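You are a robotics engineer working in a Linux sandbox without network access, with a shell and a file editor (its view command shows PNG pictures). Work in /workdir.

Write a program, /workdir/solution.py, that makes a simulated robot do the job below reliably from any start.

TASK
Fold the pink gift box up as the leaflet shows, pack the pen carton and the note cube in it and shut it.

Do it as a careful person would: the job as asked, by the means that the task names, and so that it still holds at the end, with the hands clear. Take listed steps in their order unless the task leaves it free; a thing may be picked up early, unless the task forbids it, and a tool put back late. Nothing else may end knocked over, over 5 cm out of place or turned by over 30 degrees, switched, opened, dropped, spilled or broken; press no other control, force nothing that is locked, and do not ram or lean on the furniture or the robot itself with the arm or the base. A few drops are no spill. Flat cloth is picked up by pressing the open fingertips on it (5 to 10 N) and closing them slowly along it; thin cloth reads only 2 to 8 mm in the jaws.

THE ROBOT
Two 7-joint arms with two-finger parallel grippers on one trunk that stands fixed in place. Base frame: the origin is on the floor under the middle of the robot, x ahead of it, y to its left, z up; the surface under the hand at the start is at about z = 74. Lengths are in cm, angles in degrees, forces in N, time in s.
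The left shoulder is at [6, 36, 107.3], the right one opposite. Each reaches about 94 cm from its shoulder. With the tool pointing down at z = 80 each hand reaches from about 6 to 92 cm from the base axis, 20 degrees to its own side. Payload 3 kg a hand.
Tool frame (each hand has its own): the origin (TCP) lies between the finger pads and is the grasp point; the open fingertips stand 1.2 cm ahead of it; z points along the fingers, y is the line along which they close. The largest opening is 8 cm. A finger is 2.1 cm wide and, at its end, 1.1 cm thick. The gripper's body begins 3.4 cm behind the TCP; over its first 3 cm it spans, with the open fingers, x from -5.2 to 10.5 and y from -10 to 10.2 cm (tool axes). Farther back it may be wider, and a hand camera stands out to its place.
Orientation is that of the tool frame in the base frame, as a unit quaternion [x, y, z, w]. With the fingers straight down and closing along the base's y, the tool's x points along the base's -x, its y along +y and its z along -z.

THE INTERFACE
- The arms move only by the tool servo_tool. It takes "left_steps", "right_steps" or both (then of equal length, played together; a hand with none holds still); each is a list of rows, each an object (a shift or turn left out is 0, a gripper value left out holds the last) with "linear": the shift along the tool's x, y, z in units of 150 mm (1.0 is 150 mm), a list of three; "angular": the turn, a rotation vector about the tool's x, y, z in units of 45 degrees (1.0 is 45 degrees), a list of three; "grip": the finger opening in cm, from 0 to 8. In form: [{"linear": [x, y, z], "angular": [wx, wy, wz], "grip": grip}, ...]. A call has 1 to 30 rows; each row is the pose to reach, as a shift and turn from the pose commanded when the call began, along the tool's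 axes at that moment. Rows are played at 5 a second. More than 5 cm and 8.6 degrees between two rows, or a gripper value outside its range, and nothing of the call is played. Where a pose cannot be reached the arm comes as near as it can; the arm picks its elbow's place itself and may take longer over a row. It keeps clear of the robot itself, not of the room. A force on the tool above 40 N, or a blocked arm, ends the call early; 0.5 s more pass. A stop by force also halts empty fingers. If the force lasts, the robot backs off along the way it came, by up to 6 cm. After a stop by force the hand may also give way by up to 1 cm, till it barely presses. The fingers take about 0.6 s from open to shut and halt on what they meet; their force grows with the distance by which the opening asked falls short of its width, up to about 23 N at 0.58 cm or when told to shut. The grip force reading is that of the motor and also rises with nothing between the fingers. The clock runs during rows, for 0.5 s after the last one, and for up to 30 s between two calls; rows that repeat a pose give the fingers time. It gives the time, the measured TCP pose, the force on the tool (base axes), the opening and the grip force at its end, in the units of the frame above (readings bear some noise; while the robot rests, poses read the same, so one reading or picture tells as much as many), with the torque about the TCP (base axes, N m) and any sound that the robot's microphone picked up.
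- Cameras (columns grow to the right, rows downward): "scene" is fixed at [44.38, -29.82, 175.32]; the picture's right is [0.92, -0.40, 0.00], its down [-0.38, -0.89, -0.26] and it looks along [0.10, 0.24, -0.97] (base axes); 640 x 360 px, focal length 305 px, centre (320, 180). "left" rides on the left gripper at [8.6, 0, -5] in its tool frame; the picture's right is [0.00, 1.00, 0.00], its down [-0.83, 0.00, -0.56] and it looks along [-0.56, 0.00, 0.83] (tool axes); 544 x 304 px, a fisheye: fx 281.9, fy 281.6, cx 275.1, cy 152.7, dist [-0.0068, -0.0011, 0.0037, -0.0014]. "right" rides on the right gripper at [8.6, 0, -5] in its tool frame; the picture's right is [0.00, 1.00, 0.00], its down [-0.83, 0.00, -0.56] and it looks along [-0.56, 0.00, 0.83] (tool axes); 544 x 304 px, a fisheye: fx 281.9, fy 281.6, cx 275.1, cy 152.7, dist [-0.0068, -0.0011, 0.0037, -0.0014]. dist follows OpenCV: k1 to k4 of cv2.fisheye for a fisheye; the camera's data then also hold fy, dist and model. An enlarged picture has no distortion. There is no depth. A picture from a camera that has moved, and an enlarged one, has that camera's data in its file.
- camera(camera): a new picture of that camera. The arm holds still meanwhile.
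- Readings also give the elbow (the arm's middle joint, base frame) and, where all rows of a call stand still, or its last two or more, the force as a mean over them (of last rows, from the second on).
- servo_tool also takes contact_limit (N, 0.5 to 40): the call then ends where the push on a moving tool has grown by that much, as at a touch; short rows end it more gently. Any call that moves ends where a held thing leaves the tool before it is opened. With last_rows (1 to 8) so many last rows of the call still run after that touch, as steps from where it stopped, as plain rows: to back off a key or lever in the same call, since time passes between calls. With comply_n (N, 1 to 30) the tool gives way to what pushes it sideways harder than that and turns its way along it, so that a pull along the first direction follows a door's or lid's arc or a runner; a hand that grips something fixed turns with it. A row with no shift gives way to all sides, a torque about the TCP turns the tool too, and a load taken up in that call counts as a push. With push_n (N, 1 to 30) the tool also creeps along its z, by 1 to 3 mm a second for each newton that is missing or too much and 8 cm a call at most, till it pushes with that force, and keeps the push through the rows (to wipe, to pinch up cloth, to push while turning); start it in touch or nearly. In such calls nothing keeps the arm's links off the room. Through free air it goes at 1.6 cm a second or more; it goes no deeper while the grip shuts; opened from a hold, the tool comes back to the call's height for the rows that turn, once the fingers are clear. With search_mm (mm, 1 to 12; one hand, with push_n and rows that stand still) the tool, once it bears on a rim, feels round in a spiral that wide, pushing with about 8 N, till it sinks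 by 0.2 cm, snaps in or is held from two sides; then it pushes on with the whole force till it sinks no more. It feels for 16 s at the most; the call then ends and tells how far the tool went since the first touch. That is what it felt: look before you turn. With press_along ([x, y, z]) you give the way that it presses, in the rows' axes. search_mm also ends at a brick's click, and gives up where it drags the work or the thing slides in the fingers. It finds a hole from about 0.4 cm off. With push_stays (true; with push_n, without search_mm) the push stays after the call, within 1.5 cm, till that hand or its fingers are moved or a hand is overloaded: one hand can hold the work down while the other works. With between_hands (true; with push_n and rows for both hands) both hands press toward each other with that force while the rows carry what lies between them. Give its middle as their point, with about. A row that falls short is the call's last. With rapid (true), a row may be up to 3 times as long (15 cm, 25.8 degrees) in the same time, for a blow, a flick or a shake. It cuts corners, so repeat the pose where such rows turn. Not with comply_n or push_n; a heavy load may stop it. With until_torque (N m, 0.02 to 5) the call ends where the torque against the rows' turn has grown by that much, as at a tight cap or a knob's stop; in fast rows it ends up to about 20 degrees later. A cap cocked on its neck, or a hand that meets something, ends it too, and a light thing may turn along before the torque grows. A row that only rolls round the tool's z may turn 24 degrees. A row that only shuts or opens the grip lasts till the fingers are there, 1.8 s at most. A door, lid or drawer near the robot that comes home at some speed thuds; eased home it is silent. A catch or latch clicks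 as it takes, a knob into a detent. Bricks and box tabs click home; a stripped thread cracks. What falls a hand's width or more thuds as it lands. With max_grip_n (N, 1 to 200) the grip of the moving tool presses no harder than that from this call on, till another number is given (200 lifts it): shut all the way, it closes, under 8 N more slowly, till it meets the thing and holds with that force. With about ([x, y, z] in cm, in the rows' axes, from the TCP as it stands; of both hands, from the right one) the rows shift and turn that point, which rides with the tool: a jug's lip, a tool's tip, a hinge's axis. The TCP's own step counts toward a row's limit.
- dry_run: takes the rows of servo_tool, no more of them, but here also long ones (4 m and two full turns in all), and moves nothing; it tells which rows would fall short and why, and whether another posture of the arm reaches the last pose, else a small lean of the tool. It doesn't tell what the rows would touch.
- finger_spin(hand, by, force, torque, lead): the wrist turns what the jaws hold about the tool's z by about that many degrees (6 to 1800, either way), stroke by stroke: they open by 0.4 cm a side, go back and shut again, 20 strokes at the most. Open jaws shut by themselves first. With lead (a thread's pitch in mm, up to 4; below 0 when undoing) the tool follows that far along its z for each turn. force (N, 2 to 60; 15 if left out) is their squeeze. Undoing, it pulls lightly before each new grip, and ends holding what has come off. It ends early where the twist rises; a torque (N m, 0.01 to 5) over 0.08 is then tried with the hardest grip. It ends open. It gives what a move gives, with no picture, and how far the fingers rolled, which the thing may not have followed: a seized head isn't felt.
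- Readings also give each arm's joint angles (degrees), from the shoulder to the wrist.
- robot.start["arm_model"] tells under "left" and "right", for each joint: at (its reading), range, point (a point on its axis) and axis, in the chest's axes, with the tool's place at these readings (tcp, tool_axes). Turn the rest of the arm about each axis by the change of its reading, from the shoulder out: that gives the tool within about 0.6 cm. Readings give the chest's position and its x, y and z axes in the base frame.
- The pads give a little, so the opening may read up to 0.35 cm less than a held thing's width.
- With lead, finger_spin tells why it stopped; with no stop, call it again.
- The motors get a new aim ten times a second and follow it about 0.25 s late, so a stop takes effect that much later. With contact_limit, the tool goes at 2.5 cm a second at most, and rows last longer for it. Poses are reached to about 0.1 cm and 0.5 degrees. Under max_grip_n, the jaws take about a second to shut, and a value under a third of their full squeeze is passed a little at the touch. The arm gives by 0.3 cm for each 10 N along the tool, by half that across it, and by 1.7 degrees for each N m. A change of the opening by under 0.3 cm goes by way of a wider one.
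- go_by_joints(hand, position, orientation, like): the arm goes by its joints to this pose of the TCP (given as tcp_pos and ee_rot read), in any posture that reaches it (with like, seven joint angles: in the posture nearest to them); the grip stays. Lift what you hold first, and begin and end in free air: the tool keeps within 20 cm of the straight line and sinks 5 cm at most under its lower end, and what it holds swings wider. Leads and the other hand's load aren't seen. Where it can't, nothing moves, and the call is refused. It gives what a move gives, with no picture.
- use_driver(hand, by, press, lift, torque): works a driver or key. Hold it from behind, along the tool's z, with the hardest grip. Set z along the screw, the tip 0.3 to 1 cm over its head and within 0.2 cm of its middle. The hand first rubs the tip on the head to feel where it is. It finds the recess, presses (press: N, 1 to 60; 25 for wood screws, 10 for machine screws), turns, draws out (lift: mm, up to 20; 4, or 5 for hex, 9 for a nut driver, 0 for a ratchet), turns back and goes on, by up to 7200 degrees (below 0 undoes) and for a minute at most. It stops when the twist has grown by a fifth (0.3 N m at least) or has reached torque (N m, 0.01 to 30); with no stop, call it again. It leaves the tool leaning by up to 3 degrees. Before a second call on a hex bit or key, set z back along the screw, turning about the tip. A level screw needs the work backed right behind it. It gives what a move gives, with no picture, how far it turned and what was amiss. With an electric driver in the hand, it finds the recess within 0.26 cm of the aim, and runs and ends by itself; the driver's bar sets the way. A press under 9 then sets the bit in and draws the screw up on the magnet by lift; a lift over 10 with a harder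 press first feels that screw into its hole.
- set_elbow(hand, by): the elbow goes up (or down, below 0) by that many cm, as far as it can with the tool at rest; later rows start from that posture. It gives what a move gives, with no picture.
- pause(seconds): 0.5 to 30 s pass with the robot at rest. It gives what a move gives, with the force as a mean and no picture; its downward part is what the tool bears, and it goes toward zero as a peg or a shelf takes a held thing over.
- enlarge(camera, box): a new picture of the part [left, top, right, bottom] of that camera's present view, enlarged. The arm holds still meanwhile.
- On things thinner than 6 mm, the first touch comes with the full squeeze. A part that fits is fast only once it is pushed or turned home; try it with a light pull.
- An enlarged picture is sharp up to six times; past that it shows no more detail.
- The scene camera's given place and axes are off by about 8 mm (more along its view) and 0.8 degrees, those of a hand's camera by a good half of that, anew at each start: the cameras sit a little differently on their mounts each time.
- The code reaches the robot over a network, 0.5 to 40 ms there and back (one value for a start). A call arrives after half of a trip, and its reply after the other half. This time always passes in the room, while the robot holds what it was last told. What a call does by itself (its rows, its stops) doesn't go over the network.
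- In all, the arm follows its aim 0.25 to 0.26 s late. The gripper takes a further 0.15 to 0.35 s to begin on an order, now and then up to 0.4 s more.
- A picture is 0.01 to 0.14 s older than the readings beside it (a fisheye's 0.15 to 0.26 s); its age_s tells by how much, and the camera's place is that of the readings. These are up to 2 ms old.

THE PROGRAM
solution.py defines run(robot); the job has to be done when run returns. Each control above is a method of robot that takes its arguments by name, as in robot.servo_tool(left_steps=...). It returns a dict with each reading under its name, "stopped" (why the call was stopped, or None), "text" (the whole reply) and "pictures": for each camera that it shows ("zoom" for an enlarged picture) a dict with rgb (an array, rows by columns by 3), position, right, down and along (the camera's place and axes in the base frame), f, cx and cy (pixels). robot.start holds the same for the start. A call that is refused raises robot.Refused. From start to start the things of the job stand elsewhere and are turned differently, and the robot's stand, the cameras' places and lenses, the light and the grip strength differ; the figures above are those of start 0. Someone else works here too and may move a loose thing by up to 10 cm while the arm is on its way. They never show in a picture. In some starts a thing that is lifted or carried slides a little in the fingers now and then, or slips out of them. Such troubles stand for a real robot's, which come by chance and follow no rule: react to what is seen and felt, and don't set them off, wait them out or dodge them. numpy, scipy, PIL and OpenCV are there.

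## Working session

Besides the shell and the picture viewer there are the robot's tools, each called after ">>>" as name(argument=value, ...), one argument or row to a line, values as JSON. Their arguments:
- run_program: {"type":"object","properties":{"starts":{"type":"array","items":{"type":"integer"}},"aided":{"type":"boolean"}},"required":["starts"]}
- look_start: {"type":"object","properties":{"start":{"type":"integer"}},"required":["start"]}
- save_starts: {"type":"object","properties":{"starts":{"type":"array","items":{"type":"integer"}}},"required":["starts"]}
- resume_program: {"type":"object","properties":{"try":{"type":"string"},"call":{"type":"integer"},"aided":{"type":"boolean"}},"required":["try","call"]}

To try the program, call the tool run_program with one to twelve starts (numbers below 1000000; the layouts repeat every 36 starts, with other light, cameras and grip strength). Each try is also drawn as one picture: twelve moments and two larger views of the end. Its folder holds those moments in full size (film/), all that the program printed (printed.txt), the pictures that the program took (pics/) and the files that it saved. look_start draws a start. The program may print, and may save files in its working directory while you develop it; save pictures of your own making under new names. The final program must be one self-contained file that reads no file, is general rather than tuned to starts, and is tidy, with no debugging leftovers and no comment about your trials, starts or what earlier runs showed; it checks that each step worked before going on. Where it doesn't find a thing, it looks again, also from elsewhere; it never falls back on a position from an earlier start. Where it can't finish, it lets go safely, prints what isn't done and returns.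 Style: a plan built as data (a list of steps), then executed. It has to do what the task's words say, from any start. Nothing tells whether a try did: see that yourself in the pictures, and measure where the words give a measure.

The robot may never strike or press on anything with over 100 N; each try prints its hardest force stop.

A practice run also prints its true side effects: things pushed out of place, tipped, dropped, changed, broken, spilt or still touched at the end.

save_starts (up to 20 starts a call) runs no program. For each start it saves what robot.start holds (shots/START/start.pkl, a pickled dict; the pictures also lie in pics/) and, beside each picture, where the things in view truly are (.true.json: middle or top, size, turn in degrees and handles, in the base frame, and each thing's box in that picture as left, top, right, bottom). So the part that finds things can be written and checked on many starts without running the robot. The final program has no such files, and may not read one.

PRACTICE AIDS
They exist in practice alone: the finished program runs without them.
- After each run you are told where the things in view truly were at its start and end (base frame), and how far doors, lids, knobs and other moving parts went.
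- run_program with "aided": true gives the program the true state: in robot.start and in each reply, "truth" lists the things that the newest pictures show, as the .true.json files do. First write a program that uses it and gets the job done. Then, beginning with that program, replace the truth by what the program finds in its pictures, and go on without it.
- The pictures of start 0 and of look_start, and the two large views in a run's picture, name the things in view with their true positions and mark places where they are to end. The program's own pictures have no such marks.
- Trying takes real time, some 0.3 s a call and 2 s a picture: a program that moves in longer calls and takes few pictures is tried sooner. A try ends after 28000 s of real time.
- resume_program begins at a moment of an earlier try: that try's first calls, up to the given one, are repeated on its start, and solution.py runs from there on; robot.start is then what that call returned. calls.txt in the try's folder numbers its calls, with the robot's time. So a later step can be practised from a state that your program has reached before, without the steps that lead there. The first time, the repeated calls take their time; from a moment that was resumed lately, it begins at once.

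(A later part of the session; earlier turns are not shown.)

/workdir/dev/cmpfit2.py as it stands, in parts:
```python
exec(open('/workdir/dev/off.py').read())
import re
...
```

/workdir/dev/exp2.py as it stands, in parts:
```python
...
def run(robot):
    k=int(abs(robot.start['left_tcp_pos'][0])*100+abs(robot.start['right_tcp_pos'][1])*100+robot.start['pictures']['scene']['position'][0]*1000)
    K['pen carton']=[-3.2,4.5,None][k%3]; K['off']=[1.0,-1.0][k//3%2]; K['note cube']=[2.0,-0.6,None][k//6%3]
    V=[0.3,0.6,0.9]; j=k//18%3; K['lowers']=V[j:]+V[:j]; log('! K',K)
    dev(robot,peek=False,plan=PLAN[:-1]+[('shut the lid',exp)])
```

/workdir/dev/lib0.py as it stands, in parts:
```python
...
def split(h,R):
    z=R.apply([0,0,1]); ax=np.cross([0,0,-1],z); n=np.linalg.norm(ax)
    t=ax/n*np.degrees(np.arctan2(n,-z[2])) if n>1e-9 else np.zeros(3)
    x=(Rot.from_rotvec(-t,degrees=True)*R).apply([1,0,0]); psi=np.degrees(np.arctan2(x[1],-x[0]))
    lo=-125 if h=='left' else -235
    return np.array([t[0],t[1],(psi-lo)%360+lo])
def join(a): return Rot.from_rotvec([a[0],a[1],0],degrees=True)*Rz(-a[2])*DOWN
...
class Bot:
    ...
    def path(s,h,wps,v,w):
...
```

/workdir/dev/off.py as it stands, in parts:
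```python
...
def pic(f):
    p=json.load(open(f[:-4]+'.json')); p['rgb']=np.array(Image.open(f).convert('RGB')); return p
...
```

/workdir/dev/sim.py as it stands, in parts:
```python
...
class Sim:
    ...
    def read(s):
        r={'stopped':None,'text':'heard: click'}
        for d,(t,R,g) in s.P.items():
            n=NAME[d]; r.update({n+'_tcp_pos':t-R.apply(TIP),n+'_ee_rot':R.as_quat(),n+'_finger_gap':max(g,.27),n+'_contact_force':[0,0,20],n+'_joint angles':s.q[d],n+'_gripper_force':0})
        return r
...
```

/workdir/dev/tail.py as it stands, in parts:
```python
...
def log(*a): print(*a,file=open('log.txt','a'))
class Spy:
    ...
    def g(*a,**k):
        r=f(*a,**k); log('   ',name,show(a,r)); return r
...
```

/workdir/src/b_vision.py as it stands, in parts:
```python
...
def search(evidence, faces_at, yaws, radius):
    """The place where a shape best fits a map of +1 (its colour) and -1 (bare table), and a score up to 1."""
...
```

```bash
cd /workdir; grep -A200 "== 10" runs/100_start78/log.txt | cut -c1-200; sed -n '/def at_ear/,$p' src/e_fold.py
```

```text
== 10 fold the left ears in after call 127 t=264.0 box(54.9, 4.4, -90.0, 0) bw=76 fw=88 lbe=-1 lfe=-1 l=1 rbe=-1 rfe=-1
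  #128 l(-19.4,-6.1,9.9) g3.02 [rF[1 -1 7]] 
  #129 l(-17.4,-6.2,1.7) g3.02 [rF[2 -1 7]] 
  #130 l(-11.6,-1.1,1.8) g3.0 [rF[0 0 7]] box(55.0, 4.4, -91.0, 0) lfe=66
  #131 l(-13.5,4.5,1.7) g6.99 [rF[1 0 7]] box(55.0, 4.4, -90.0, 0) lfe=32
  #132 l(-10.9,1.9,2.3) g2.02 [rF[0 0 7]] bw=82 lbe=77
  #133 l(-16.6,0.1,2.2) g8.0 [rF[2 -1 7]] lbe=38
  #134 l(-9.0,0.2,1.9) F[-6 2 0] g5.42 [rF[2 -1 7]] box(55.1, 4.2, -91.0, 0) bw=79 lbe=107 lfe=113
  #136 l(-25.0,-3.6,4.1) g0.0 [rF[-1 1 6]] box(55.0, 4.4, -90.0, 0) lfe=64
== 11 raise the left side after call 136 t=289.7 box(55.0, 4.4, -90.0, 0) bw=78 fw=88 lfe=64 rbe=-1 rfe=-1
  #137 r(7.1,-6.5,2.5) g0.29 fw=73 lbe=61
  #138 r(7.1,-5.2,6.6) g0.29 box(55.3, 4.3, -90.0, 20) bw=74 fw=69
  #139 l(-24.1,-3.5,1.2) g0.0 
  #140 l(-21.0,-3.6,1.0) g0.0 
  #141 r(7.2,-6.5,2.5) g0.29 box(55.0, 4.3, -90.0, 0) fw=72 liw=4 low=9 lwt=4
  #142 r(7.2,-6.6,2.5) F[1 1 3] g0.29 
  #143 l(-23.9,-3.0,9.0) g0.0 [rF[2 -3 6]] bw=67 liw=1 low=37 lwt=1
    fit_box [54.9 4.6 -89.9] err [0 0.2 0.1] share 0.53 {('outer', -1): 38}
    fit_box [54.4 5.1 -89.8] err [-0.5 0.7 0.2] share 0.18 {('outer', -1): 3}
    fit_box [55 4.6 -89.9] err [0.1 0.2 0.1] share 0.60 {('outer', -1): 38}
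== 12 fold the left inner wall over after call 144 t=305.6 box(54.9, 4.4, -90.0, 0) bw=67 fw=73 lbe=60 lfe=64 liw=1 low=37 lwt=1 rbe=-1 rfe=-1
  #145 l(-27.9,-2.1,12.0) g4.59 [rF[0 -2 5]] 
  #146 l(-26.8,-0.9,11.0) g4.59 [rF[-1 -2 8]] 
  #147 l(-14.5,-1.1,10.3) g4.58 [rF[-1 2 4]] lbe=84 lfe=85 liw=6 low=78 lwt=6
  #148 r(7.1,-6.1,2.6) F[2 -4 9] g0.29 fw=88 lfe=88
  #149 l(-9.0,-1.1,7.0) F[0 -1 3] g4.59 [rF[-1 -3 8]] lbe=96 lfe=90 liw=33 low=89 lwt=47
== 13 hold the back wall upright after call 149 t=319.9 box(54.9, 4.4, -90.0, 0) bw=66 fw=88 lbe=96 lfe=90 liw=33 low=89 lwt=47 rfe=-1
  #150 r(7.2,-6.0,2.6) F[-1 0 -3] g0.29 
  #151 r(7.2,-6.0,2.6) g3.96 lbe=94 liw=35
  #152 r(7.0,-6.2,8.2) g3.96 
  #153 r(10.0,18.1,26.1) g0.0 box(55.0, 4.1, -90.0, 0) lbe=88 liw=38 low=85
  #154 r(6.8,17.9,18.0) g0.0 
  #155 r(6.4,6.6,20.1) g0.0 box(54.9, 4.1, -91.0, 0) bw=91 llw=-1 lwt=49 l=3
== 14 lock the left side after call 155 t=330.8 box(54.9, 4.1, -91.0, 0) bw=91 fw=87 lbe=89 lfe=89 liw=37 llw=-1 low=84 lwt=49 l=3 rbe=-1 tf=1
  #156 l(-8.7,-1.2,2.6) g4.59 box(54.8, 4.8, -92.0, 0) liw=39 low=88 lwt=98
  #157 l(-9.0,-1.1,2.6) g3.02 box(54.8, 5.0, -91.0, 0) liw=48
  #158 l(-8.9,-1.0,1.6) F[-1 0 2] g3.0 liw=55
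  #159 l(-9.4,-1.0,1.6) F[0 1 6] g0.86 box(55.0, 4.4, -90.0, 0) liw=110 low=90 lwt=70
  #160 l(-9.4,-1.1,1.4) F[0 0 12] g0.93 
  #161 l(-9.4,-1.1,1.4) g3.04 box(54.8, 4.9, -91.0, 0) liw=90 low=88 lwt=72
  #162 l(-9.0,-1.2,1.4) g3.04 liw=83 lwt=74
  #163 l(-9.3,-1.1,1.5) g0.85 box(54.9, 4.4, -90.0, 0) liw=111 low=90 lwt=69
  #164 l(-9.3,-1.1,1.4) F[2 -3 10] g0.9 
  #165 l(-9.3,-1.1,1.4) F[1 -1 3] g3.01 box(54.8, 4.6, -91.0, 0) liw=93 low=88 lwt=71
  #166 l(-8.9,-1.1,1.4) g3.01 liw=84 lwt=74
  #167 l(-9.4,-1.2,1.5) g0.86 box(54.8, 4.4, -90.0, 0) liw=111 low=90 lwt=69
  #168 l(-9.4,-1.1,1.4) F[-1 -1 9] g0.92 
  #169 l(-9.4,-1.1,1.5) g3.0 box(54.7, 5.0, -91.0, 0) liw=90 low=88
  #170 l(-8.9,-1.1,1.4) g3.01 liw=84 lwt=73
  #171 l(-9.3,-1.1,1.5) g0.88 box(54.9, 4.4, -90.0, 0) liw=111 low=90 lwt=69
  #172 l(-9.3,-1.1,1.4) F[-1 -3 10] g0.9 
  #173 l(-9.3,-1.1,1.4) g3.02 box(54.8, 4.9, -91.0, 0) liw=90 low=88
FAILED 14 lock the left side Failed('the tabs do not click home') 
def at_ear(job, side, end, angle, wall, opening):
    """One finger outside an ear that stands at this angle. end is -1 for the front ear, 1 for the back ear."""
    (wall_c, wall_s), (c, s) = cos_sin(wall), cos_sin(angle)
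    along, inward = np.array([0, end * wall_c, wall_s]), np.array([0, -end * wall_s, wall_c])
    out = np.array([side, 0, 0])
    root = (side * 9.49, end * HALF_DEPTH, CARD / 2) + 1.7 * along
    u, v, z = root + (3.7 * c + 0.15 * s) * out + (3.7 * s - 0.15 * c) * inward
    return job.at(u + side * 0.6, v - end * opening / 2, max(1.7, z - 0.7), from_side(side, 35), opening)


def fold_ears(job, side):
    """Turn the front ear and the back ear in, first one by one and then both together."""
    arms, back = job.arms, job.folds["back"]

    def outside(way, out, up=0.0):
        return way._replace(tip=job.box.point(job.box.local(way.tip) + (side * out, 0, up)))

    start = at_ear(job, side, -1, -25, 88, 3)
    arms.move(side, job.at(side * 27, -7, 18, from_side(side, 60), 3), outside(start, 6, 8))
    arms.stage(side, outside(start, 4))
    arms.move(side, start, *(at_ear(job, side, -1, angle, 88, 3) for angle in sweep(-20, 70, 10)), *[STILL] * 4)
    start = at_ear(job, side, 1, -25, back, 7)
    arms.move(side, job.at(side * 17, -1, 2), job.at(side * 17, 1, 2, grip=7), outside(start, 4), start, speed=3)
    turning = [at_ear(job, side, 1, angle, back, np.interp(angle, (0, 50), (7, 2))) for angle in sweep(-20, 80, 10)]
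    arms.move(side, *turning, *[STILL] * 3)
    arms.move(side, job.at(side * 16.5, 1, 2), job.at(side * 16.5, 0.2, 2, grip=8), *[STILL] * 3, speed=3)
    deepest = 8.7 if back < 82 else 9.6
    between = [job.at(side * u, 0.2, 1.8, grip=np.interp(u, (10.3, 13), (5.4, 8))) for u in sweep(14, deepest, 0.7)]
    arms.move(side, *between, STILL)
    arms.wait(4)
    arms.move(side, job.at(side * 16, 0, 2.5, grip=4.4), job.at(side * 25, -3.6, 4, from_side(side, 45), 0), speed=2)
    job.folds.update({("front ear", side): 60, ("back ear", side): 55})


def press_ears_home(job, side):
    """Bend both ears much further, for a side whose walls can no longer give way to the rising side wall."""
    arms, turn = job.arms, from_front(75) * about("z", 180)
    arms.move(side, job.at(side * 28, -3, 12, from_side(side, 70)), job.at(side * 26, -2, 12, turn))
    for v, z, deepest, leaving in ((-2.6, 2.4, 9.8, (15, 2.6)), (1.9, 3.0, 7.0, (7.4, 7))):
        arms.stage(side, job.at(side * 15, v, z))
        arms.move(side, job.at(side * 11, v, z), speed=2)
        with suppress(OutOfReach):
            arms.move(side, job.at(side * deepest, v, z), speed=0.4, contact_limit=7)
        arms.wait(4)
        arms.move(side, job.at(side * leaving[0], v, leaving[1]), speed=1)
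    arms.move(side, job.at(side * 26, -2, 12), job.at(side * 28, -3, 12, from_side(side, 70)),
              job.at(side * 25, -3.6, 4, from_side(side, 45)))
    job.folds.update({("front ear", side): 75, ("back ear", side): 75})


def under_side_wall(job, side, angle):
    """Fingertips that push the end of the side flap from outside while it stands at this angle."""
    (c, s), half = cos_sin(angle), np.sqrt(0.5)
    along = np.array([c, s])
    edge = (HALF_WIDTH, CARD / 2) + 11.6 * along + CARD / 2 * np.array([s, -c])
    u, z = edge - 1.5 * (np.array([half, half]) if angle < 45 else along) + 1.05 * np.array([half, -half])
    return job.at(side * u, -3.3, max(z, 1.1), from_side(side, 45))


def raise_side(job, side, wall):
    """Tip the box to get a finger under the side flap, set the box down and swing the flap up.

    wall is the angle at which the front wall is held meanwhile.
    """
    arms, anchor = job.arms, job.anchor
    anchor.bend(88, wall, lift=0)
    tipping = [anchor.way(wall - min(4, 85 - wall) * tilt / 20, tilt) for tilt in sweep(0, 20, 5)]
    arms.move(-side, *tipping)
    arms.stage(side, job.at(side * 24.5, -3.5, 4), job.at(side * 24, -3.5, 1.1), speed=2)
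    arms.move(side, job.at(side * 21.1, -3.5, 1.1), speed=1)
    anchor.set_down(tipping[::-1])
    arms.move(-side, anchor.way(wall, lift=-0.25), STILL)
    arms.move(side, *(under_side_wall(job, side, angle) for angle in sweep(16, 88, 4)), *[STILL] * 3,
              *(under_side_wall(job, side, angle) for angle in sweep(80, 40, 10)), job.at(side * 24, -3, 9))
    outer = "outer", side
    confirm(job, side, {outer: 37}, {outer: 8}, {outer: 25}, "the side wall has not come up", [{outer: 0}, {outer: 18}])


def over_side(job, side, pad, z, opening=4.6):
    """Jaws across the side wall, with the inner finger's pad at this distance from the middle."""
    return job.at(side * (pad + opening / 2), -1, z, FACING, opening)


def fold_inner_wall(job, side, wall):
    """Bring the side flap upright with the inner finger and bend its upper half over into the box."""
    arms = job.arms
    rising = [over_side(job, side, HALF_WIDTH + 1.25 + 11.5 * c, 11.5 * s - 1.15)
              for c, s in map(cos_sin, sweep(25, 85, 5))]
    bending = [over_side(job, side, *spot) for spot in ((10.85, 10.3), (9.3, 10), (7.9, 9.1), (7, 7.8), (6.7, 6.8))]
    arms.move(side, job.at(side * 28, -2, 12, from_side(side, 75), 4.6))
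    arms.stage(side, job.at(side * 27, -1, 11, FACING))
    arms.move(side, *rising)
    job.anchor.bend(wall, 88)
    arms.move(side, *bending, speed=0.6)


def steady_lid(job, side):
    """Let go of the front wall and push lid and back wall upright, so that the back ear lies low."""
    arms = job.arms
    job.anchor.let_go(88)
    turn = upright(side, 0) * about("y", -10)
    arms.move(side, job.at(side * 14, -8, 14, turn, 0), job.at(side * 14, -4, 26), job.at(side * 10, 18, 26))
    arms.stage(side, job.at(side * 6.5, 18, 18))
    arms.move(side, job.at(side * 6.5, 12, 19.5), job.at(side * 6.5, 6.6, 20), STILL, speed=1)


def lock_side(job, side):
    """Push the inner wall down and pinch the double wall low, till its tabs click into the floor."""
    arms = job.arms
    down = [over_side(job, side, *spot) for spot in ((6.4, 5.6), (6.3, 4.8), (6.3, 4), (6.4, 2.6))]
    require(arms.move(side, *down, speed=0.4, contact_limit=15), "the inner wall does not go down")
    arms.move(side, *(over_side(job, side, 10.5 - opening, 2.6, opening) for opening in (4, 3.5, 3, 3, 3)))
    clicks = arms.clicks
    for squeeze in (5, 3, 8, 4):
        arms.move(side, over_side(job, side, 7.4, 1.5, 3), speed=0.4)
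        arms.move(side, *[job.at(side * 9.3, -1, 1.5, grip=0)] * 10, max_grip_n=FULL_GRIP)
        arms.move(side, *[Way(grip=0)] * 3, job.at(side * 9.4, -1, 0.95), STILL, speed=0.15, max_grip_n=squeeze)
        arms.move(side, *[Way(grip=3)] * 5, max_grip_n=FULL_GRIP)
        if arms.clicks > clicks:
            break
    require(arms.clicks > clicks, "the tabs do not click home")
    arms.move(side, job.at(side * 9.4, -1, 8), job.at(side * 24, -5, 14), speed=2)
    stand_by(job, side)
    job.folds.update({(name, side): angle for name, angle in
                      (("front ear", 89), ("back ear", 89), ("outer", 90), ("rim", 80), ("inner", 100))})
    job.folds.update(front=87, back=87, lid=4)
    measure(job, [side], {"back": 3})


def leave_lid(job, side):
    """Draw the hand that steadied the lid back, up and aside."""
    job.arms.move(side, job.at(side * 6.5, 11, 20), job.at(side * 6.5, 11, 26), job.at(side * 27, 4, 26), speed=3)
```

```bash
cd /workdir; for s in 72 73 74 75 80 85 86 87; do echo "--- $s"; grep "! K" runs/100_start$s/log.txt | cut -c1-100;  sed -n '/== 29/,/== 31/p' runs/100_start$s/log.txt | grep -E "INJECT|pen_in|seen_on|^!|fit_item.*share" | sed -E 's/fit_item \[[^]]*\]//; s/ +/ /g' | cut -c1-60 | tr '\n' ';' ; echo; done; sed -n '/INJECT off/,/== 30/p' runs/100_start80/log.txt | cut -c1-120 | head -24
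```

```text
--- 72
! K {'pen carton': None, 'off': -1.0, 'note cube': -0.6, 'lowers': [0.3, 0.6, 0.9]}
 err [-0.1 0.1 0.2] share 0.76; pen_in_fingers [0.61 -2.23 7.52]; pen_in_fingers [-0.05 -2.17 3.58];! INJECT off -1.0; err [-0.1 0.1 -0.2] share 0.97; seen_on_berth -1.192308138857897; err [-0.1 0 0] share 0.98; seen_on_berth -1.1738887210470497; err [-0.1 0.1 0.1] share 0.98; seen_on_berth -1.2121072009563116; err [-0.1 0.1 0.1] share 1.00; seen_on_berth -1.0133299999349974;! INJECT note cube -0.6; err [0.1 0 -0.5] share 0.91; err [1.4 0.2 -0.8] share 0.46; seen_on_berth -0.2548975372245909;
--- 73
! K {'pen carton': None, 'off': -1.0, 'note cube': -0.6, 'lowers': [0.6, 0.9, 0.3]}
 err [-0.4 0 0.4] share 0.89; pen_in_fingers [0 -2.3 7.96]; pen_in_fingers [0.14 -2.23 3.98];! INJECT off -1.0; err [-0.2 0 0.3] share 0.98; seen_on_berth -1.1669178788729164; err [-0.2 0 -0.1] share 0.98; seen_on_berth -1.1770014140574807;! #314 l(-0.6,-2.1,2.0) g0.0 J[ 20 34 12 122 -15 26 43] stop; err [-0.1 0 -0.1] share 0.99; seen_on_berth -1.176170769697293; err [-0.2 0 0] share 0.99; seen_on_berth -1.1419595033695464;! INJECT note cube -0.6; err [0 0 0.1] share 0.83; err [1.5 0.2 -1] share 0.41; seen_on_berth -0.2562764210933089;
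--- 74
! K {'pen carton': 4.5, 'off': -1.0, 'note cube': -0.6, 'lowers': [0.9, 0.3, 0.6]}
! INJECT pen carton 4.5; err [0 0 -0.3] share 0.97; pen_in_fingers None; err [0 0 0] share 0.96; pen_in_fingers [0.12 -2.12 7.79]; pen_in_fingers [0 -2 3.87];! INJECT off -1.0; err [0.1 -0.1 -0.2] share 0.98; seen_on_berth -0.9584404020497704; err [0.1 -0.1 -0.1] share 1.00; seen_on_berth -1.0215374888421933; err [0 -0.1 -0.1] share 0.99; seen_on_berth -0.9013926853823516; err [0 0 0] share 0.99; seen_on_berth -1.0354893725375705;! INJECT note cube -0.6; err [0 0 -0.1] share 0.91; err [1.2 0.1 -0.7] share 0.39; seen_on_berth -0.07060279636114761;
--- 75
! K {'pen carton': None, 'off': 1.0, 'note cube': None, 'lowers': [0.9, 0.3, 0.6]}
 err [0 0 0] share 0.89; pen_in_fingers [0.36 -2.37 7.32]; pen_in_fingers [-0.01 -2.41 3.28];! INJECT off 1.0; err [-0.1 -0.2 0.1] share 0.88; seen_on_berth 0.802631731060144; err [-0.2 -0.2 0.2] share 0.89; seen_on_berth 0.7735123641032629; err [-0.1 -0.1 0.1] share 0.87; seen_on_berth 0.7795715168099924; err [-0.2 -0.2 0.1] share 0.90; seen_on_berth 0.8113991517213318; err [0.1 0 -0.3] share 0.78; err [0 0.1 -0.1] share 0.61; seen_on_berth -0.09587902213822204;
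--- 80
! K {'pen carton': 4.5, 'off': 1.0, 'note cube': 2.0, 'lowers': [0.9, 0.3, 0.6]}
! INJECT pen carton 4.5; err [0.1 -0.1 0.2] share 0.94; pen_in_fingers None; err [0.1 0 0] share 0.94; pen_in_fingers [0.22 -2.2 7.8]; pen_in_fingers [0.05 -2.19 3.75];! INJECT off 1.0; err [0.1 -0.4 -0.2] share 0.86; seen_on_berth 0.9963045392050542; err [0 -0.4 -0.2] share 0.89; seen_on_berth 0.9930135181302844; err [0.1 -0.3 -0.1] share 0.89; seen_on_berth 0.9956804988319139; err [0.1 -0.4 -0.2] share 0.89; seen_on_berth 0.9075352185898566;! INJECT note cube 2.0; err [0.1 0 -0.7] share 0.81;! #362 r(39.0,-7.5,4.5) g0.0 J[-75 30 54 151 -93 18 65] stop; err [0.1 0 0.1] share 0.81; err [0.5 0 0.6] share 0.64; seen_on_berth -0.04874159901911728;
--- 85
! K {'pen carton': -3.2, 'off': 1.0, 'note cube': 2.0, 'lowers': [0.6, 0.9, 0.3]}
! INJECT pen carton -3.2; err [-0.1 0 -0.7] share 0.94; pen_in_fingers None; err [-0.1 0 0.2] share 0.98; pen_in_fingers [-0.05 -2.41 7.88]; pen_in_fingers [0.05 -2.45 3.9];! INJECT off 1.0; err [-0.1 -0.2 0.1] share 0.88; seen_on_berth 0.837107708733307; err [-0.1 0 0.1] share 0.88; seen_on_berth 0.733222293512471; err [-0.1 -0.1 0.1] share 0.89; seen_on_berth 0.8941114128852828; err [-0.1 -0.2 0] share 0.89; seen_on_berth 0.88660691458377;! INJECT note cube 2.0; err [0.1 0.1 -0.3] share 0.84; err [0.1 0 -0.6] share 0.73; err [0.3 0.1 -0.1] share 0.77; seen_on_berth -0.06657152276430647;
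--- 86
! K {'pen carton': 4.5, 'off': 1.0, 'note cube': None, 'lowers': [0.3, 0.6, 0.9]}
! INJECT pen carton 4.5; err [0 -0.1 -0.2] share 0.85; pen_in_fingers None; err [-0.1 0.2 -0.7] share 0.89;! #291 l(-21.6,-7.8,7.4) g0.0 J[ 28 7 -6 157 1 16 -69] stopp; err [-3.4 -26.6 -0.7] share 0.27; seen_on_berth None; err [0 0.2 -0.6] share 0.94; pen_in_fingers [0.09 -2.24 7.87]; pen_in_fingers [-0.08 -2.28 3.96];! INJECT off 1.0; err [-0.1 -0.1 -0.6] share 0.91; seen_on_berth 0.512917333797172; err [0.1 0.1 0] share 0.77;! #332 r(38.8,-2.6,4.6) g0.0 J[-74 32 54 148 -90 20 61] stop; err [0.1 0.2 0.1] share 0.85; err [0.4 0.2 -0.1] share 0.77; seen_on_berth -0.19309314904653374;
--- 87
! K {'pen carton': None, 'off': 1.0, 'note cube': 2.0, 'lowers': [0.9, 0.3, 0.6]}
 err [-0.1 0.1 0.4] share 0.96; pen_in_fingers [0.11 -2.55 7.98]; pen_in_fingers [0.06 -2.57 3.97];! INJECT off 1.0; err [-0.3 -0.2 0] share 0.91; seen_on_berth 0.9052011313782159; err [-0.3 -0.2 0] share 0.90; seen_on_berth 0.9753234171544949;! #313 l(1.0,-2.2,2.0) g0.18 J[ 27 36 10 116 -13 28 47] stop; err [-0.3 -0.2 -0.1] share 0.90; seen_on_berth 0.8098121929776858; err [-0.3 -0.2 0] share 0.92; seen_on_berth 0.7721625161591296;! INJECT note cube 2.0; err [0.1 0.2 -0.2] share 0.82; err [0.3 0.2 0.5] share 0.55; seen_on_berth -0.27379989695213947;
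! INJECT off 1.0
  #312 l(-0.3,-2.3,4.2) g4.09 box(53.1, -0.2, -89.0, 0) 
  #313 l(-0.3,-2.3,4.2) g4.67 
  #314 l(-0.2,-2.3,9.2) g4.67 
  #315 l(0.1,-2.5,14.0) g7.95 
  #317 l(-27.0,-9.1,22.0) g7.95 
  #318 l(-27.1,-5.0,23.9) g7.95 r(27.1,-5.0,24.0) g7.98 
    fit_box [53.1 -0.2 -89.5] err [0.1 0 -0.5] share 0.91 {'back': 84, 'lid': -33}
    fit_item [51 -1.3 -89.2] err [0.1 -0.4 -0.2] share 0.86
    seen_on_berth 0.9963045392050542
  #321 l(1.0,-2.3,12.1) g0.01 
  #322 l(0.9,-2.2,3.1) g0.01 
  #323 l(1.0,-2.3,2.0) g0.01 TOUCH 
  #324 l(0.1,-2.2,2.0) F[1 0 3] g0.01 
  #325 l(0.0,-2.3,6.9) g0.01 
  #326 l(0.0,-2.6,13.8) g7.92 
  #328 l(-26.9,-9.0,22.1) g7.92 
  #329 l(-27.0,-5.0,24.1) g7.92 r(27.0,-5.0,24.0) g7.98 
  #330 l(-27.0,-5.0,24.1) g7.92 
    fit_box [53.1 0 -89.5] err [0.1 0.1 -0.5] share 0.91 {'back': 84, 'lid': -33}
    fit_item [51 -1.1 -89.2] err [0 -0.4 -0.2] share 0.89
    seen_on_berth 0.9930135181302844
  #333 l(1.0,-2.5,11.9) g0.0 
  #334 l(1.1,-2.4,3.0) g0.0 
```

```bash
cd /workdir; for d in 099_start78 100_start72 100_start73 100_start85; do echo $d; sed -n '/== 14/,/== 15/p' runs/$d/log.txt | cut -c1-150 | head -9; done; python3 - <<'P'
import glob,re,collections
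for step in ('14','22'):
  c=collections.Counter()
  for d in sorted(glob.glob('/workdir/runs/08[89]*')+glob.glob('/workdir/runs/09*')+glob.glob('/workdir/runs/10*')):
    try: T=open(d+'/log.txt').read()
    except: continue
    m=re.search(r'== %s .*?(?=\n== |\Z)'%step,T,re.S)
    if not m: continue
    L=m[0].split('\n'); n=[i for i,l in enumerate(L) if 'click' in l and 'FAILED' not in l]
    k=(n[0]-2)//4 if n else None
    c[k]+=1
    if k!=1: print(step,d[-12:],k)
  print(step,c)
P
```

```text
099_start78
== 14 lock the left side after call 157 t=335.5 box(54.9, 4.3, -90.0, 0) bw=90 fw=86 lbe=89 lfe=89 liw=36 llw=1 low=86 lwt=49 l=4 rbe=-1 tf=1
  #158 l(-8.6,-1.1,2.6) g4.55 box(54.8, 5.1, -91.0, 0) liw=38 low=89 lwt=98
  #159 l(-9.0,-1.1,2.6) g3.03 box(54.9, 5.3, -90.0, 0) liw=48
  #160 l(-8.9,-1.1,1.5) g3.02 box(54.9, 5.2, -91.0, 0) liw=55
  #161 l(-9.2,-1.0,1.6) F[-1 1 7] g0.87 box(55.0, 4.6, -90.0, 0) liw=110 lwt=70
! #162 l(-9.3,-1.0,1.2) F[1 1 8] g0.91 J[ 31  31  -6 130   9  20  18] heard: click, click liw=99 lwt=82
  #163 l(-9.3,-1.1,1.3) g3.08 liw=97
  #164 l(-23.9,-5.0,14.0) g3.08 
  #165 l(-27.0,-5.0,23.8) g8.01 
100_start72
== 14 lock the left side after call 144 t=310.0 box(56.7, -0.1, -90.0, 0) bw=90 fw=85 lbe=89 lfe=89 liw=37 llw=1 low=87 lwt=48 l=5 rbe=-1 tf=1
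  #145 l(-8.7,-1.0,2.7) g4.61 box(56.6, 0.7, -91.0, 0) low=89 lwt=94
  #146 l(-9.1,-1.0,2.6) g3.05 box(56.7, 0.7, -90.0, 0) liw=48 lwt=97
  #147 l(-8.9,-1.0,1.7) F[0 -1 4] g3.05 liw=54
  #148 l(-9.3,-1.0,1.7) F[-1 0 4] g0.86 box(56.7, -0.1, -89.0, 0) liw=109 lwt=71
! #149 l(-9.3,-1.0,1.3) F[1 1 6] g0.92 J[ 37  34  -8 123  11  24  21] heard: click, click box(56.7, -0.1, -90.0, 0) liw=99 lwt=81
  #150 l(-9.4,-1.0,1.3) g3.04 box(56.7, -0.1, -89.0, 0) 
  #151 l(-24.1,-5.1,14.0) g3.04 
  #152 l(-27.1,-4.9,24.0) g7.98 box(56.7, -0.1, -90.0, 0) 
100_start73
== 14 lock the left side after call 156 t=332.6 box(55.0, 4.2, -90.0, 0) bw=90 fw=84 lbe=89 lfe=89 liw=36 llw=1 low=85 lwt=49 l=5 rbe=-1 tf=1
  #157 l(-8.6,-1.0,2.7) g4.61 box(54.9, 5.1, -91.0, 0) liw=44 low=89 lwt=91
  #158 l(-9.0,-1.0,2.6) g2.93 box(55.0, 5.3, -90.0, 0) fw=86 liw=50 lwt=97
  #159 l(-8.9,-1.0,1.7) g2.98 liw=54
  #160 l(-9.3,-1.0,1.7) F[0 1 4] g0.88 box(55.1, 4.6, -89.0, 0) liw=109 lwt=71
! #161 l(-9.3,-1.0,1.3) F[1 -1 7] g0.95 J[ 25  30   0 130   0  19  25] heard: click, click liw=100 lwt=81
  #162 l(-9.3,-1.0,1.3) g3.04 liw=98
  #163 l(-23.8,-4.9,14.1) g3.04 
  #164 l(-27.0,-5.0,23.9) g8.02 box(55.1, 4.6, -90.0, 0) 
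100_start85
== 14 lock the left side after call 152 t=321.3 box(54.8, 0.0, -90.0, 0) bw=90 fw=86 lbe=89 lfe=89 liw=31 llw=1 low=87 lwt=51 l=5 rbe=-1 tf=1
  #153 l(-8.7,-1.0,2.8) F[1 1 2] g4.55 box(54.8, 0.3, -91.0, 0) liw=37 low=90 lwt=99
  #154 l(-9.0,-1.1,2.7) g3.05 box(54.8, 0.6, -90.0, 0) liw=46
! #155 l(-8.9,-1.0,1.7) g3.04 J[ 40  32 -10 125  13  23  20] stopped in row 3 (left hand): the held thing left the tool; the commanded pose is now the
  #156 l(-9.3,-0.9,1.7) F[0 2 4] g0.88 box(54.8, -0.1, -90.0, 0) liw=110 lwt=70
! #157 l(-9.4,-1.0,1.3) F[1 -1 6] g0.95 J[ 40  33  -9 125  13  23  20] heard: click, click liw=99 lwt=82
  #158 l(-9.4,-1.0,1.3) g3.04 liw=97
  #159 l(-24.0,-4.9,14.1) g3.04 
  #160 l(-27.2,-4.8,24.0) g7.98 
14 /088_start71 0
14 /089_start47 0
14 /089_start50 0
14 /089_start51 0
14 /089_start71 0
14 /092_start60 0
14 /092_start61 0
14 /092_start63 0
14 /092_start65 0
14 /092_start68 0
14 /092_start69 0
14 /092_start70 0
14 /093_start12 0
14 /093_start23 0
14 /093_start31 0
14 /093_start51 0
14 /093_start68 0
14 /093_start70 0
14 /096_start23 3
14 /096_start31 0
14 /096_start50 0
14 /096_start55 0
14 /096_start63 0
14 098_start112 0
14 098_start113 0
14 098_start119 0
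14 098_start121 0
14 /098_start76 0
14 /099_start76 0
14 /099_start77 0
14 /099_start78 0
14 /099_start81 0
14 /099_start82 0
14 /099_start83 0
14 /099_start84 0
14 /100_start72 0
14 /100_start73 0
14 /100_start78 None
14 /100_start85 0
14 /100_start86 3
14 /100_start87 0
14 Counter({0: 38, 1: 11, 3: 2, None: 1})
22 /088_start49 0
22 /088_start56 0
22 /088_start71 0
22 /089_start47 0
22 /089_start50 0
22 /089_start51 0
22 /089_start55 0
22 /089_start57 0
22 /089_start71 0
22 /092_start60 0
22 /092_start61 0
22 /092_start63 0
22 /092_start65 0
22 /092_start68 0
22 /092_start69 0
22 /092_start70 0
22 /092_start71 0
22 /093_start12 0
22 /093_start23 0
22 /093_start31 0
22 /093_start51 0
22 /093_start68 0
22 /093_start70 0
22 /093_start71 0
22 /096_start23 0
22 /096_start31 0
22 /096_start50 0
22 /096_start55 0
22 /096_start57 0
22 /096_start63 0
22 098_start112 0
22 098_start113 0
22 098_start119 0
22 098_start121 0
22 /099_start76 0
22 /099_start77 0
22 /099_start78 0
22 /099_start81 0
22 /099_start82 0
22 /099_start83 0
22 /099_start84 0
22 /100_start72 0
22 /100_start73 0
22 /100_start74 0
22 /100_start75 0
22 /100_start85 0
22 /100_start86 0
22 /100_start87 0
22 Counter({0: 48, 1: 3})
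```

```bash
cd /workdir; python3 - <<'P'
import glob,re,collections
for d in sorted(glob.glob('/workdir/runs/08[89]*')+glob.glob('/workdir/runs/09*')+glob.glob('/workdir/runs/10*')):
    try: T=open(d+'/log.txt').read()
    except: continue
    m=re.search(r'== 14 .*?(?=\n== |\Z)',T,re.S)
    if not m: continue
    L=m[0].split('\n'); J=dict((l.split()[0],l) for l in open(d+'/jlog.txt'))
    head=' '.join(re.findall(r'(?:bw|fw|lbe|lfe)=\d+',L[0]))
    o=[]
    for k in range(4):
        if 5+4*k>=len(L): break
        a,b=L[4+4*k],L[5+4*k]
        f=lambda l:(re.search(r'l\([^,]*,[^,]*,([^)]*)\)',l)[1], (re.search(r'F\[\S+ \S+ (\S+)\]',l) or [0,'0'])[1], re.search(r' g([\d.]+)',l)[1], re.search(r'\] ([\d.]+) r',J[re.search(r'#(\d+)',l)[1]])[1])
        x,y=f(a),f(b); o.append(f"z{x[0]}>{y[0]} F{x[1]}>{y[1]} g{x[2]}>{y[2]} N{y[3]}"+('*' if 'click' in b else '+' if 'click' in L[6+4*k] else ''))
        if o[-1][-1] in '*+': break
    print(d[-12:].replace('start',''),head,' | '.join(o))
P
```

```text
/088_49 bw=91 fw=84 lbe=89 lfe=89 z1.6>1.3 F3>9 g1.61>1.6 N4.8 | z1.5>1.3 F0>7 g0.88>0.96 N4.4*
/088_56 bw=90 fw=85 lbe=89 lfe=89 z1.7>1.7 F6>16 g0.87>0.87 N20.8 | z1.5>1.3 F0>6 g0.88>0.97 N3.0*
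/088_71 bw=90 fw=86 lbe=89 lfe=89 z1.4>1.2 F2>11 g0.9>0.95 N5.5*
/089_47 bw=88 fw=86 lbe=89 lfe=89 z1.7>1.5 F5>11 g0.85>0.96 N7.0*
/089_50 bw=91 fw=86 lbe=89 lfe=89 z1.8>1.3 F4>6 g0.87>0.91 N5.0*
/089_51 bw=90 fw=86 lbe=89 lfe=89 z1.8>1.3 F6>8 g0.85>0.95 N3.5*
/089_55 bw=90 fw=86 lbe=89 lfe=89 z1.7>1.4 F4>8 g1.85>1.89 N5.1 | z1.5>1.3 F0>6 g0.88>0.95 N3.7*
/089_57 bw=90 fw=85 lbe=89 lfe=89 z1.7>1.3 F3>10 g1.94>1.93 N5.2 | z1.4>1.3 F0>6 g0.92>0.95 N4.0*
/089_71 bw=90 fw=84 lbe=89 lfe=89 z1.6>1.2 F2>11 g0.9>0.93 N5.0*
/092_60 bw=90 fw=86 lbe=89 lfe=89 z1.8>1.4 F4>8 g0.88>0.94 N5.9*
/092_61 bw=90 fw=84 lbe=89 lfe=89 z1.6>1.3 F11>10 g0.84>0.93 N6.5*
/092_63 bw=90 fw=85 lbe=89 lfe=89 z1.5>1.3 F7>9 g0.85>0.96 N6.5*
/092_65 bw=90 fw=85 lbe=89 lfe=89 z1.6>1.3 F2>9 g0.84>0.96 N7.3*
/092_68 bw=90 fw=86 lbe=89 lfe=89 z1.6>1.3 F4>8 g0.88>0.95 N6.0*
/092_69 bw=91 fw=86 lbe=89 lfe=89 z1.7>1.4 F4>7 g0.86>0.93 N6.1*
/092_70 bw=89 fw=86 lbe=89 lfe=89 z1.6>1.4 F5>8 g0.89>0.95 N6.7*
/092_71 bw=91 fw=86 lbe=89 lfe=89 z1.6>1.3 F3>9 g1.9>1.97 N5.3 | z1.5>1.2 F0>9 g0.89>0.96 N3.6*
/093_12 bw=89 fw=84 lbe=89 lfe=89 z1.6>1.3 F6>9 g0.86>0.93 N5.8*
/093_23 bw=91 fw=85 lbe=89 lfe=89 z1.6>1.3 F3>9 g0.89>0.96 N5.9*
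/093_31 bw=89 fw=85 lbe=89 lfe=89 z1.6>1.3 F3>7 g0.86>0.96 N6.2*
/093_51 bw=89 fw=86 lbe=89 lfe=89 z1.6>1.2 F3>5 g0.86>0.93 N4.2*
/093_68 bw=90 fw=86 lbe=89 lfe=89 z1.7>1.3 F6>10 g0.89>0.93 N4.9*
/093_70 bw=91 fw=86 lbe=89 lfe=89 z1.7>1.5 F5>9 g0.87>0.95 N5.7*
/093_71 bw=89 fw=87 lbe=89 lfe=89 z1.6>1.3 F6>8 g1.63>1.64 N5.4 | z1.4>1.2 F0>9 g0.89>0.96 N3.4*
/096_23 bw=91 fw=86 lbe=89 lfe=89 z1.6>1.3 F0>11 g0.87>0.93 N5.4 | z1.4>1.3 F0>8 g0.88>0.92 N3.0 | z1.5>1.3 F0>9 g0.89>0.92 N9.0+
/096_31 bw=89 fw=86 lbe=89 lfe=89 z1.7>1.3 F3>8 g0.9>0.98 N6.4*
/096_50 bw=91 fw=85 lbe=89 lfe=89 z1.6>1.3 F4>6 g0.85>0.92 N4.9*
/096_55 bw=90 fw=86 lbe=89 lfe=89 z1.6>1.3 F9>6 g0.88>0.93 N5.1*
/096_57 bw=89 fw=84 lbe=89 lfe=89 z1.5>1.4 F3>10 g1.93>1.96 N5.1 | z1.5>1.3 F2>8 g0.89>0.96 N3.9*
/096_63 bw=88 fw=86 lbe=89 lfe=89 z1.8>1.5 F4>9 g0.86>0.92 N6.0*
098_112 bw=89 fw=85 lbe=89 lfe=89 z1.8>1.2 F4>7 g0.88>0.95 N3.5*
098_113 bw=90 fw=86 lbe=89 lfe=89 z1.7>1.5 F0>11 g0.85>0.95 N7.3*
098_119 bw=91 fw=86 lbe=89 lfe=89 z1.6>1.2 F4>9 g0.85>0.95 N3.4*
098_121 bw=90 fw=86 lbe=89 lfe=89 z1.6>1.3 F5>10 g0.85>0.97 N4.0*
/098_76 bw=90 fw=87 lbe=89 lfe=89 z1.7>1.3 F4>10 g0.88>1.0 N5.9*
/099_76 bw=91 fw=85 lbe=89 lfe=89 z1.7>1.4 F3>8 g0.88>0.92 N5.8*
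/099_77 bw=91 fw=85 lbe=89 lfe=89 z1.7>1.3 F4>8 g0.81>0.95 N3.8*
/099_78 bw=90 fw=86 lbe=89 lfe=89 z1.6>1.2 F7>8 g0.87>0.91 N4.2*
/099_79 bw=90 fw=86 lbe=89 lfe=89 z1.6>1.4 F0>10 g2.0>2.01 N5.3 | z1.5>1.3 F0>6 g0.89>0.96 N3.8*
/099_81 bw=87 fw=82 lbe=89 lfe=89 z1.6>1.3 F3>8 g0.9>0.94 N5.9*
/099_82 bw=89 fw=86 lbe=89 lfe=89 z1.6>1.3 F10>8 g0.84>0.94 N3.5*
/099_83 bw=90 fw=86 lbe=89 lfe=89 z1.6>1.3 F4>9 g0.88>0.95 N6.0*
/099_84 bw=90 fw=86 lbe=89 lfe=89 z1.7>1.3 F4>9 g0.87>0.97 N6.5*
/100_72 bw=90 fw=85 lbe=89 lfe=89 z1.7>1.3 F4>6 g0.86>0.92 N6.1*
/100_73 bw=90 fw=84 lbe=89 lfe=89 z1.7>1.3 F4>7 g0.88>0.95 N6.5*
/100_74 bw=91 fw=85 lbe=89 lfe=89 z1.6>1.3 F5>8 g1.92>2.03 N4.8 | z1.5>1.2 F2>8 g0.88>0.97 N4.1*
/100_75 bw=90 fw=84 lbe=89 lfe=89 z1.6>1.3 F3>10 g2.03>2.03 N5.2 | z1.4>1.2 F0>9 g0.87>0.94 N3.6*
/100_78 bw=91 fw=87 lbe=89 lfe=89 z1.6>1.4 F6>12 g0.86>0.93 N7.7 | z1.5>1.4 F0>10 g0.85>0.9 N5.5 | z1.5>1.4 F0>9 g0.86>0.92 N11.4 | z1.5>1.4 F0>10 g0.88>0.9 N7.0
/100_80 bw=90 fw=86 lbe=89 lfe=89 z1.6>1.4 F4>11 g2.19>2.19 N5.6 | z1.5>1.3 F0>8 g0.89>0.94 N4.0*
/100_85 bw=90 fw=86 lbe=89 lfe=89 z1.7>1.3 F4>6 g0.88>0.95 N4.2*
/100_86 bw=91 fw=86 lbe=89 lfe=89 z1.7>1.3 F3>10 g0.88>0.95 N5.4 | z1.5>1.3 F0>10 g0.86>0.94 N5.0 | z1.7>1.4 F0>8 g0.9>0.88 N9.5 | z1.5>1.3 F0>7 g0.86>0.95 N4.4*
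/100_87 bw=90 fw=86 lbe=89 lfe=89 z1.8>1.4 F10>7 g0.86>0.94 N6.3*
```

```bash
cd /workdir; for s in 72 73 74 75 80 85 86 87; do echo "--- $s"; sed -n '/STATE forced/,$p' runs/100_start$s/log.txt | python3 -c "
import sys,re
for l in sys.stdin:
    if 'TRY' in l: print('\n',l.strip(),end=' ')
    elif 'STATE' in l: print(l.split()[1],re.search(r'box\(([\d.]+)',l)[1],*re.findall(r'\b(?:l|tf)=-?\d+',l),end=' | ')
    elif re.match(r'    (bend|press|lid_st)',l): print(l.split()[0][:5],l.split()[1][0],end=' ')
print()"; done; sed -n '/TRY 0.3/,/STATE tucked/p' runs/100_start86/log.txt | head -22 | cut -c1-150;  sed -n '/TRY 0.3/,/STATE tucked/p' runs/100_start72/log.txt | head -22 | cut -c1-150 | tail -12
```

```text
--- 72
forced 56.5 l=78 tf=56 | 
 TRY 0.3 down 56.5 l=51 tf=56 | bend_ T bent 56.8 l=52 tf=111 | tucked 57.1 l=78 tf=98 | press F lid_s F 
 TRY 0.6 down 56.7 l=80 tf=98 | press F lid_s T 
 TRY 0.9 down 56.7 l=80 tf=98 | bend_ F bent 57.4 l=80 tf=98 | tucked 58.3 l=80 tf=98 | press F lid_s F 
--- 73
forced 55.1 l=78 tf=58 | 
 TRY 0.6 down 55.1 l=53 tf=57 | bend_ F bent 56.7 l=60 tf=88 | tucked 58.7 l=80 tf=58 | press F lid_s T 
 TRY 0.9 down 58.2 l=53 tf=58 | bend_ T bent 58.0 l=44 tf=99 | tucked 58.2 l=55 tf=57 | press F lid_s F 
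 TRY 0.3 down 57.4 l=53 tf=57 | bend_ F bent 59.4 l=62 tf=78 | tucked 61.7 l=80 tf=58 | press F lid_s T 
--- 74
forced 54.6 l=78 tf=56 | 
 TRY 0.9 down 54.7 l=54 tf=54 | bend_ F bent 56.2 l=60 tf=94 | tucked 58.1 l=80 tf=56 | press F lid_s T 
 TRY 0.3 down 57.5 l=52 tf=56 | bend_ T bent 57.2 l=42 tf=95 | tucked 57.3 l=55 tf=56 | press F lid_s F 
 TRY 0.6 down 56.5 l=53 tf=56 | bend_ F bent 58.4 l=60 tf=83 | tucked 60.8 l=81 tf=56 | press F lid_s T 
--- 75
forced 54.3 l=86 tf=42 | 
 TRY 0.9 down 54.7 l=52 tf=43 | bend_ F bent 57.2 l=63 tf=78 | tucked 59.5 l=83 tf=56 | press F lid_s T 
 TRY 0.3 down 58.7 l=52 tf=45 | bend_ F bent 60.7 l=61 tf=80 | tucked 63.2 l=84 tf=56 | press F lid_s T 
 TRY 0.6 down 62.6 l=53 tf=52 | bend_ F bent 64.8 l=62 tf=80 | tucked 67.6 l=80 tf=56 | press F lid_s T 
--- 80
forced 53.5 l=78 tf=56 | 
 TRY 0.9 down 53.5 l=52 tf=56 | bend_ F bent 54.1 l=54 tf=108 | tucked 54.5 l=79 tf=98 | press F lid_s F 
 TRY 0.3 down 54.2 l=79 tf=98 | bend_ T bent 54.2 l=79 tf=98 | tucked 54.3 l=80 tf=98 | press F lid_s F 
 TRY 0.6 down 54.2 l=80 tf=98 | press F lid_s F 
--- 85
forced 55.1 l=79 tf=55 | 
 TRY 0.6 down 55.1 l=51 tf=55 | bend_ T bent 55.0 l=44 tf=96 | tucked 54.9 l=54 tf=55 | press F lid_s F 
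 TRY 0.9 down 54.1 l=52 tf=54 | bend_ T bent 54.0 l=45 tf=99 | tucked 53.8 l=54 tf=55 | press F lid_s F 
 TRY 0.3 down 53.0 l=50 tf=55 | bend_ F bent 53.5 l=52 tf=108 | tucked 54.0 l=77 tf=99 | press F lid_s T 
--- 86
forced 50.0 l=85 tf=42 | 
 TRY 0.3 down 50.1 l=51 tf=42 | bend_ F bent 51.2 l=56 tf=95 | tucked 53.5 l=83 tf=54 | press F lid_s T 
 TRY 0.6 down 53.0 l=52 tf=50 | bend_ F bent 55.4 l=61 tf=74 | tucked 58.2 l=82 tf=54 | press F lid_s T 
 TRY 0.9 down 57.4 l=52 tf=43 | bend_ F bent 60.4 l=63 tf=70 | tucked 63.4 l=82 tf=53 | press F lid_s T 
--- 87
forced 55.6 l=80 tf=56 | 
 TRY 0.9 down 55.6 l=53 tf=55 | bend_ F bent 57.1 l=59 tf=95 | tucked 59.3 l=83 tf=56 | press F lid_s T 
 TRY 0.3 down 58.5 l=53 tf=55 | bend_ F bent 60.8 l=62 tf=74 | tucked 63.5 l=83 tf=56 | press F lid_s T 
 TRY 0.6 down 62.6 l=54 tf=46 | bend_ F bent 65.2 l=64 tf=69 | tucked 67.8 l=80 tf=56 | press F lid_s T 
  TRY 0.3
  #376 l(-0.0,3.9,24.9) g0.02 r(-0.2,-14.1,7.0) g4.02 
  #377 l(-0.0,4.0,11.9) g0.02 r(-0.1,-8.1,6.1) g4.02 
  #378 r(0.2,-6.3,5.7) g4.02 
  #379 l(-0.0,2.2,9.1) g0.02 l=51
  #380 r(0.0,-11.9,13.0) g4.02 
    fit_box [50 -0.7 -90.1] err [-0.1 -0.1 -0.1] share 0.86 {'lid': 53, 'flap': 38}
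    STATE down box(50.1, -0.6, -90.0, 0) bw=91 fw=88 liw=98 llw=94 low=90 lwt=81 l=51 riw=98 rlw=94 row=90 rwt=81 tf=42
    fit_box [50.2 -0.5 -90.2] err [0.1 0.1 -0.2] share 0.65 {'lid': 53}
  #383 r(0.1,-10.9,11.9) g4.02 
  #384 [lF[0 4 2]] r(-0.1,-4.6,8.7) F[0 -6 0] g4.02 box(51.2, -0.5, -90.0, 0) l=56 tf=95
    fit_box [51.3 -0.4 -90.2] err [0.1 0.1 -0.2] share 0.71 {'lid': 58}
    bend_flap_under False
    STATE bent box(51.2, -0.5, -90.0, 0) bw=91 fw=88 liw=98 llw=94 low=90 lwt=81 l=56 riw=98 rlw=94 row=90 rwt=81 tf=95
  #386 l(-0.1,1.4,7.6) g0.02 r(-0.0,-5.1,7.1) g4.02 box(53.7, -0.7, -90.0, 0) l=74 tf=56
  #387 l(-0.1,1.1,6.7) F[-1 1 3] g0.02 r(-0.0,-6.2,7.0) g4.02 l=83 tf=54
  #388 r(-0.0,-8.9,7.0) g4.02 
    STATE tucked box(53.5, -0.7, -90.0, 0) bw=91 fw=88 liw=98 llw=94 low=90 lwt=81 l=83 riw=98 rlw=94 row=90 rwt=81 tf=54
    fit_box [56.4 -1.1 -89.1] err [-0.1 -0.1 -0.1] share 0.80 {'lid': 54, 'flap': 56}
    STATE down box(56.5, -1.0, -89.0, 0) bw=91 fw=88 lbe=90 liw=98 llw=96 lwt=81 l=51 rbe=90 riw=99 rlw=94 rwt=80 tf=56
    fit_box [56.5 -1 -88.9] err [0 0 0.1] share 0.82 {'lid': 54}
  #376 r(-0.1,-10.9,10.3) g3.99 
  #377 [lF[1 5 3]] r(-0.1,-4.5,8.6) F[-2 -4 0] g3.99 box(56.8, -1.0, -89.0, 0) tf=111
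    fit_box [56.9 -1 -88.7] err [0.1 0 0.3] share 0.79 {'lid': 54}
    bend_flap_under True
    STATE bent box(56.8, -1.0, -89.0, 0) bw=91 fw=88 lfe=90 liw=98 llw=96 lwt=81 l=52 rfe=90 riw=99 rlw=94 rwt=80 tf=111
  #379 l(0.0,1.4,7.9) F[-1 5 4] g0.0 r(-0.0,-5.4,6.8) F[0 -4 -2] g3.99 box(57.1, -1.0, -89.0, 0) l=66 tf=109
  #380 l(0.0,1.1,6.8) F[0 1 4] g0.0 r(-0.1,-6.2,6.8) g3.99 l=78 tf=98
  #381 r(-0.0,-8.9,7.0) g3.99 
    STATE tucked box(57.1, -1.0, -89.0, 0) bw=91 fw=88 liw=98 llw=96 lwt=81 l=78 rbe=90 riw=99 rlw=94 row=90 rwt=80 tf=98
```

```bash
cd /workdir; sed -n '/TRY 0.6/,/TRY 0.9/p' runs/100_start85/log.txt | tail -22 | cut -c1-150; python3 - <<'P'
import sys,glob,os
sys.path.insert(0,'/workdir/dev')
from off import *
ims=[]
for d in ('runs/100_start85','runs/100_start72'):
    for f in sorted(glob.glob(d+'/pics/*left.png')):
        if int(os.path.basename(f)[:3])<380: continue
        p=pic(f)
        if 26.5<p['position'][2]-74<30 and p['position'][0]>64 and abs(p['position'][1])<5:
            im=p['rgb'].copy(); cv2.putText(im,f[9:],(5,15),0,.5,(255,255,0)); ims.append(im)
print(len(ims)); ims=ims[:9]; ims+=[ims[0]*0]*(-len(ims)%3)
Image.fromarray(np.vstack([np.hstack(ims[i:i+3]) for i in range(0,len(ims),3)])).save('/tmp/a.png')
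P
```

```text
    STATE bent box(55.0, 0.4, -90.0, 0) bw=91 fw=89 lfe=90 llw=94 lwt=82 l=44 rbe=90 rfe=90 riw=97 rlw=96 rwt=82 tf=96
  #412 l(0.1,2.0,9.0) F[0 3 3] g0.01 r(0.1,-5.5,6.6) g3.97 TOUCH box(54.9, 0.4, -89.0, 0) l=52 tf=68
  #413 l(0.1,1.9,8.9) F[-1 1 3] g0.01 r(-0.0,-5.7,6.6) g3.97 TOUCH l=54 tf=65
  #414 r(0.1,-9.0,6.9) g3.97 tf=55
    STATE tucked box(54.9, 0.3, -89.0, 0) bw=91 fw=89 liw=97 llw=94 lwt=82 l=54 rbe=90 riw=97 rlw=96 row=90 rwt=82 tf=55
  #415 r(0.2,-8.9,4.0) g3.97 
  #416 l(0.2,0.6,7.0) g0.01 TOUCH box(54.5, 0.3, -89.0, 0) l=74 tf=49
  #417 l(0.1,0.5,6.9) F[0 -2 3] g0.01 TOUCH tf=43
  #418 l(0.1,0.5,6.8) F[-1 0 4] g0.01 TOUCH l=77
  #419 r(0.2,-8.6,3.5) g3.97 TOUCH l=73 tf=55
    press_lid_home False
  #420 l(0.1,7.1,22.1) g0.01 r(-0.1,-15.0,11.1) g3.97 box(54.1, 0.3, -89.0, 0) l=45
  #421 r(24.0,-11.9,20.3) g3.97 
  #422 l(0.0,7.1,22.1) g8.02 
  #425 l(-16.1,4.2,27.1) g8.02 
    lid_stands_open False
  #426 l(-26.9,-5.0,24.2) g8.02 r(26.9,-4.9,24.1) g8.0 
    fit_box [54.1 0.3 -89.4] err [0 0 -0.4] share 0.94 {'lid': 46}
    fit_box [54.2 0.3 -89.3] err [0.1 0 -0.3] share 0.62 {'lid': 95}
    fit_box [54.1 0.3 -89.4] err [0 0 -0.4] share 0.84 {'lid': 37}
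    fit_box [54.2 0.3 -89.4] err [0.1 0 -0.4] share 0.84 {'lid': 121}
  TRY 0.9
6
```

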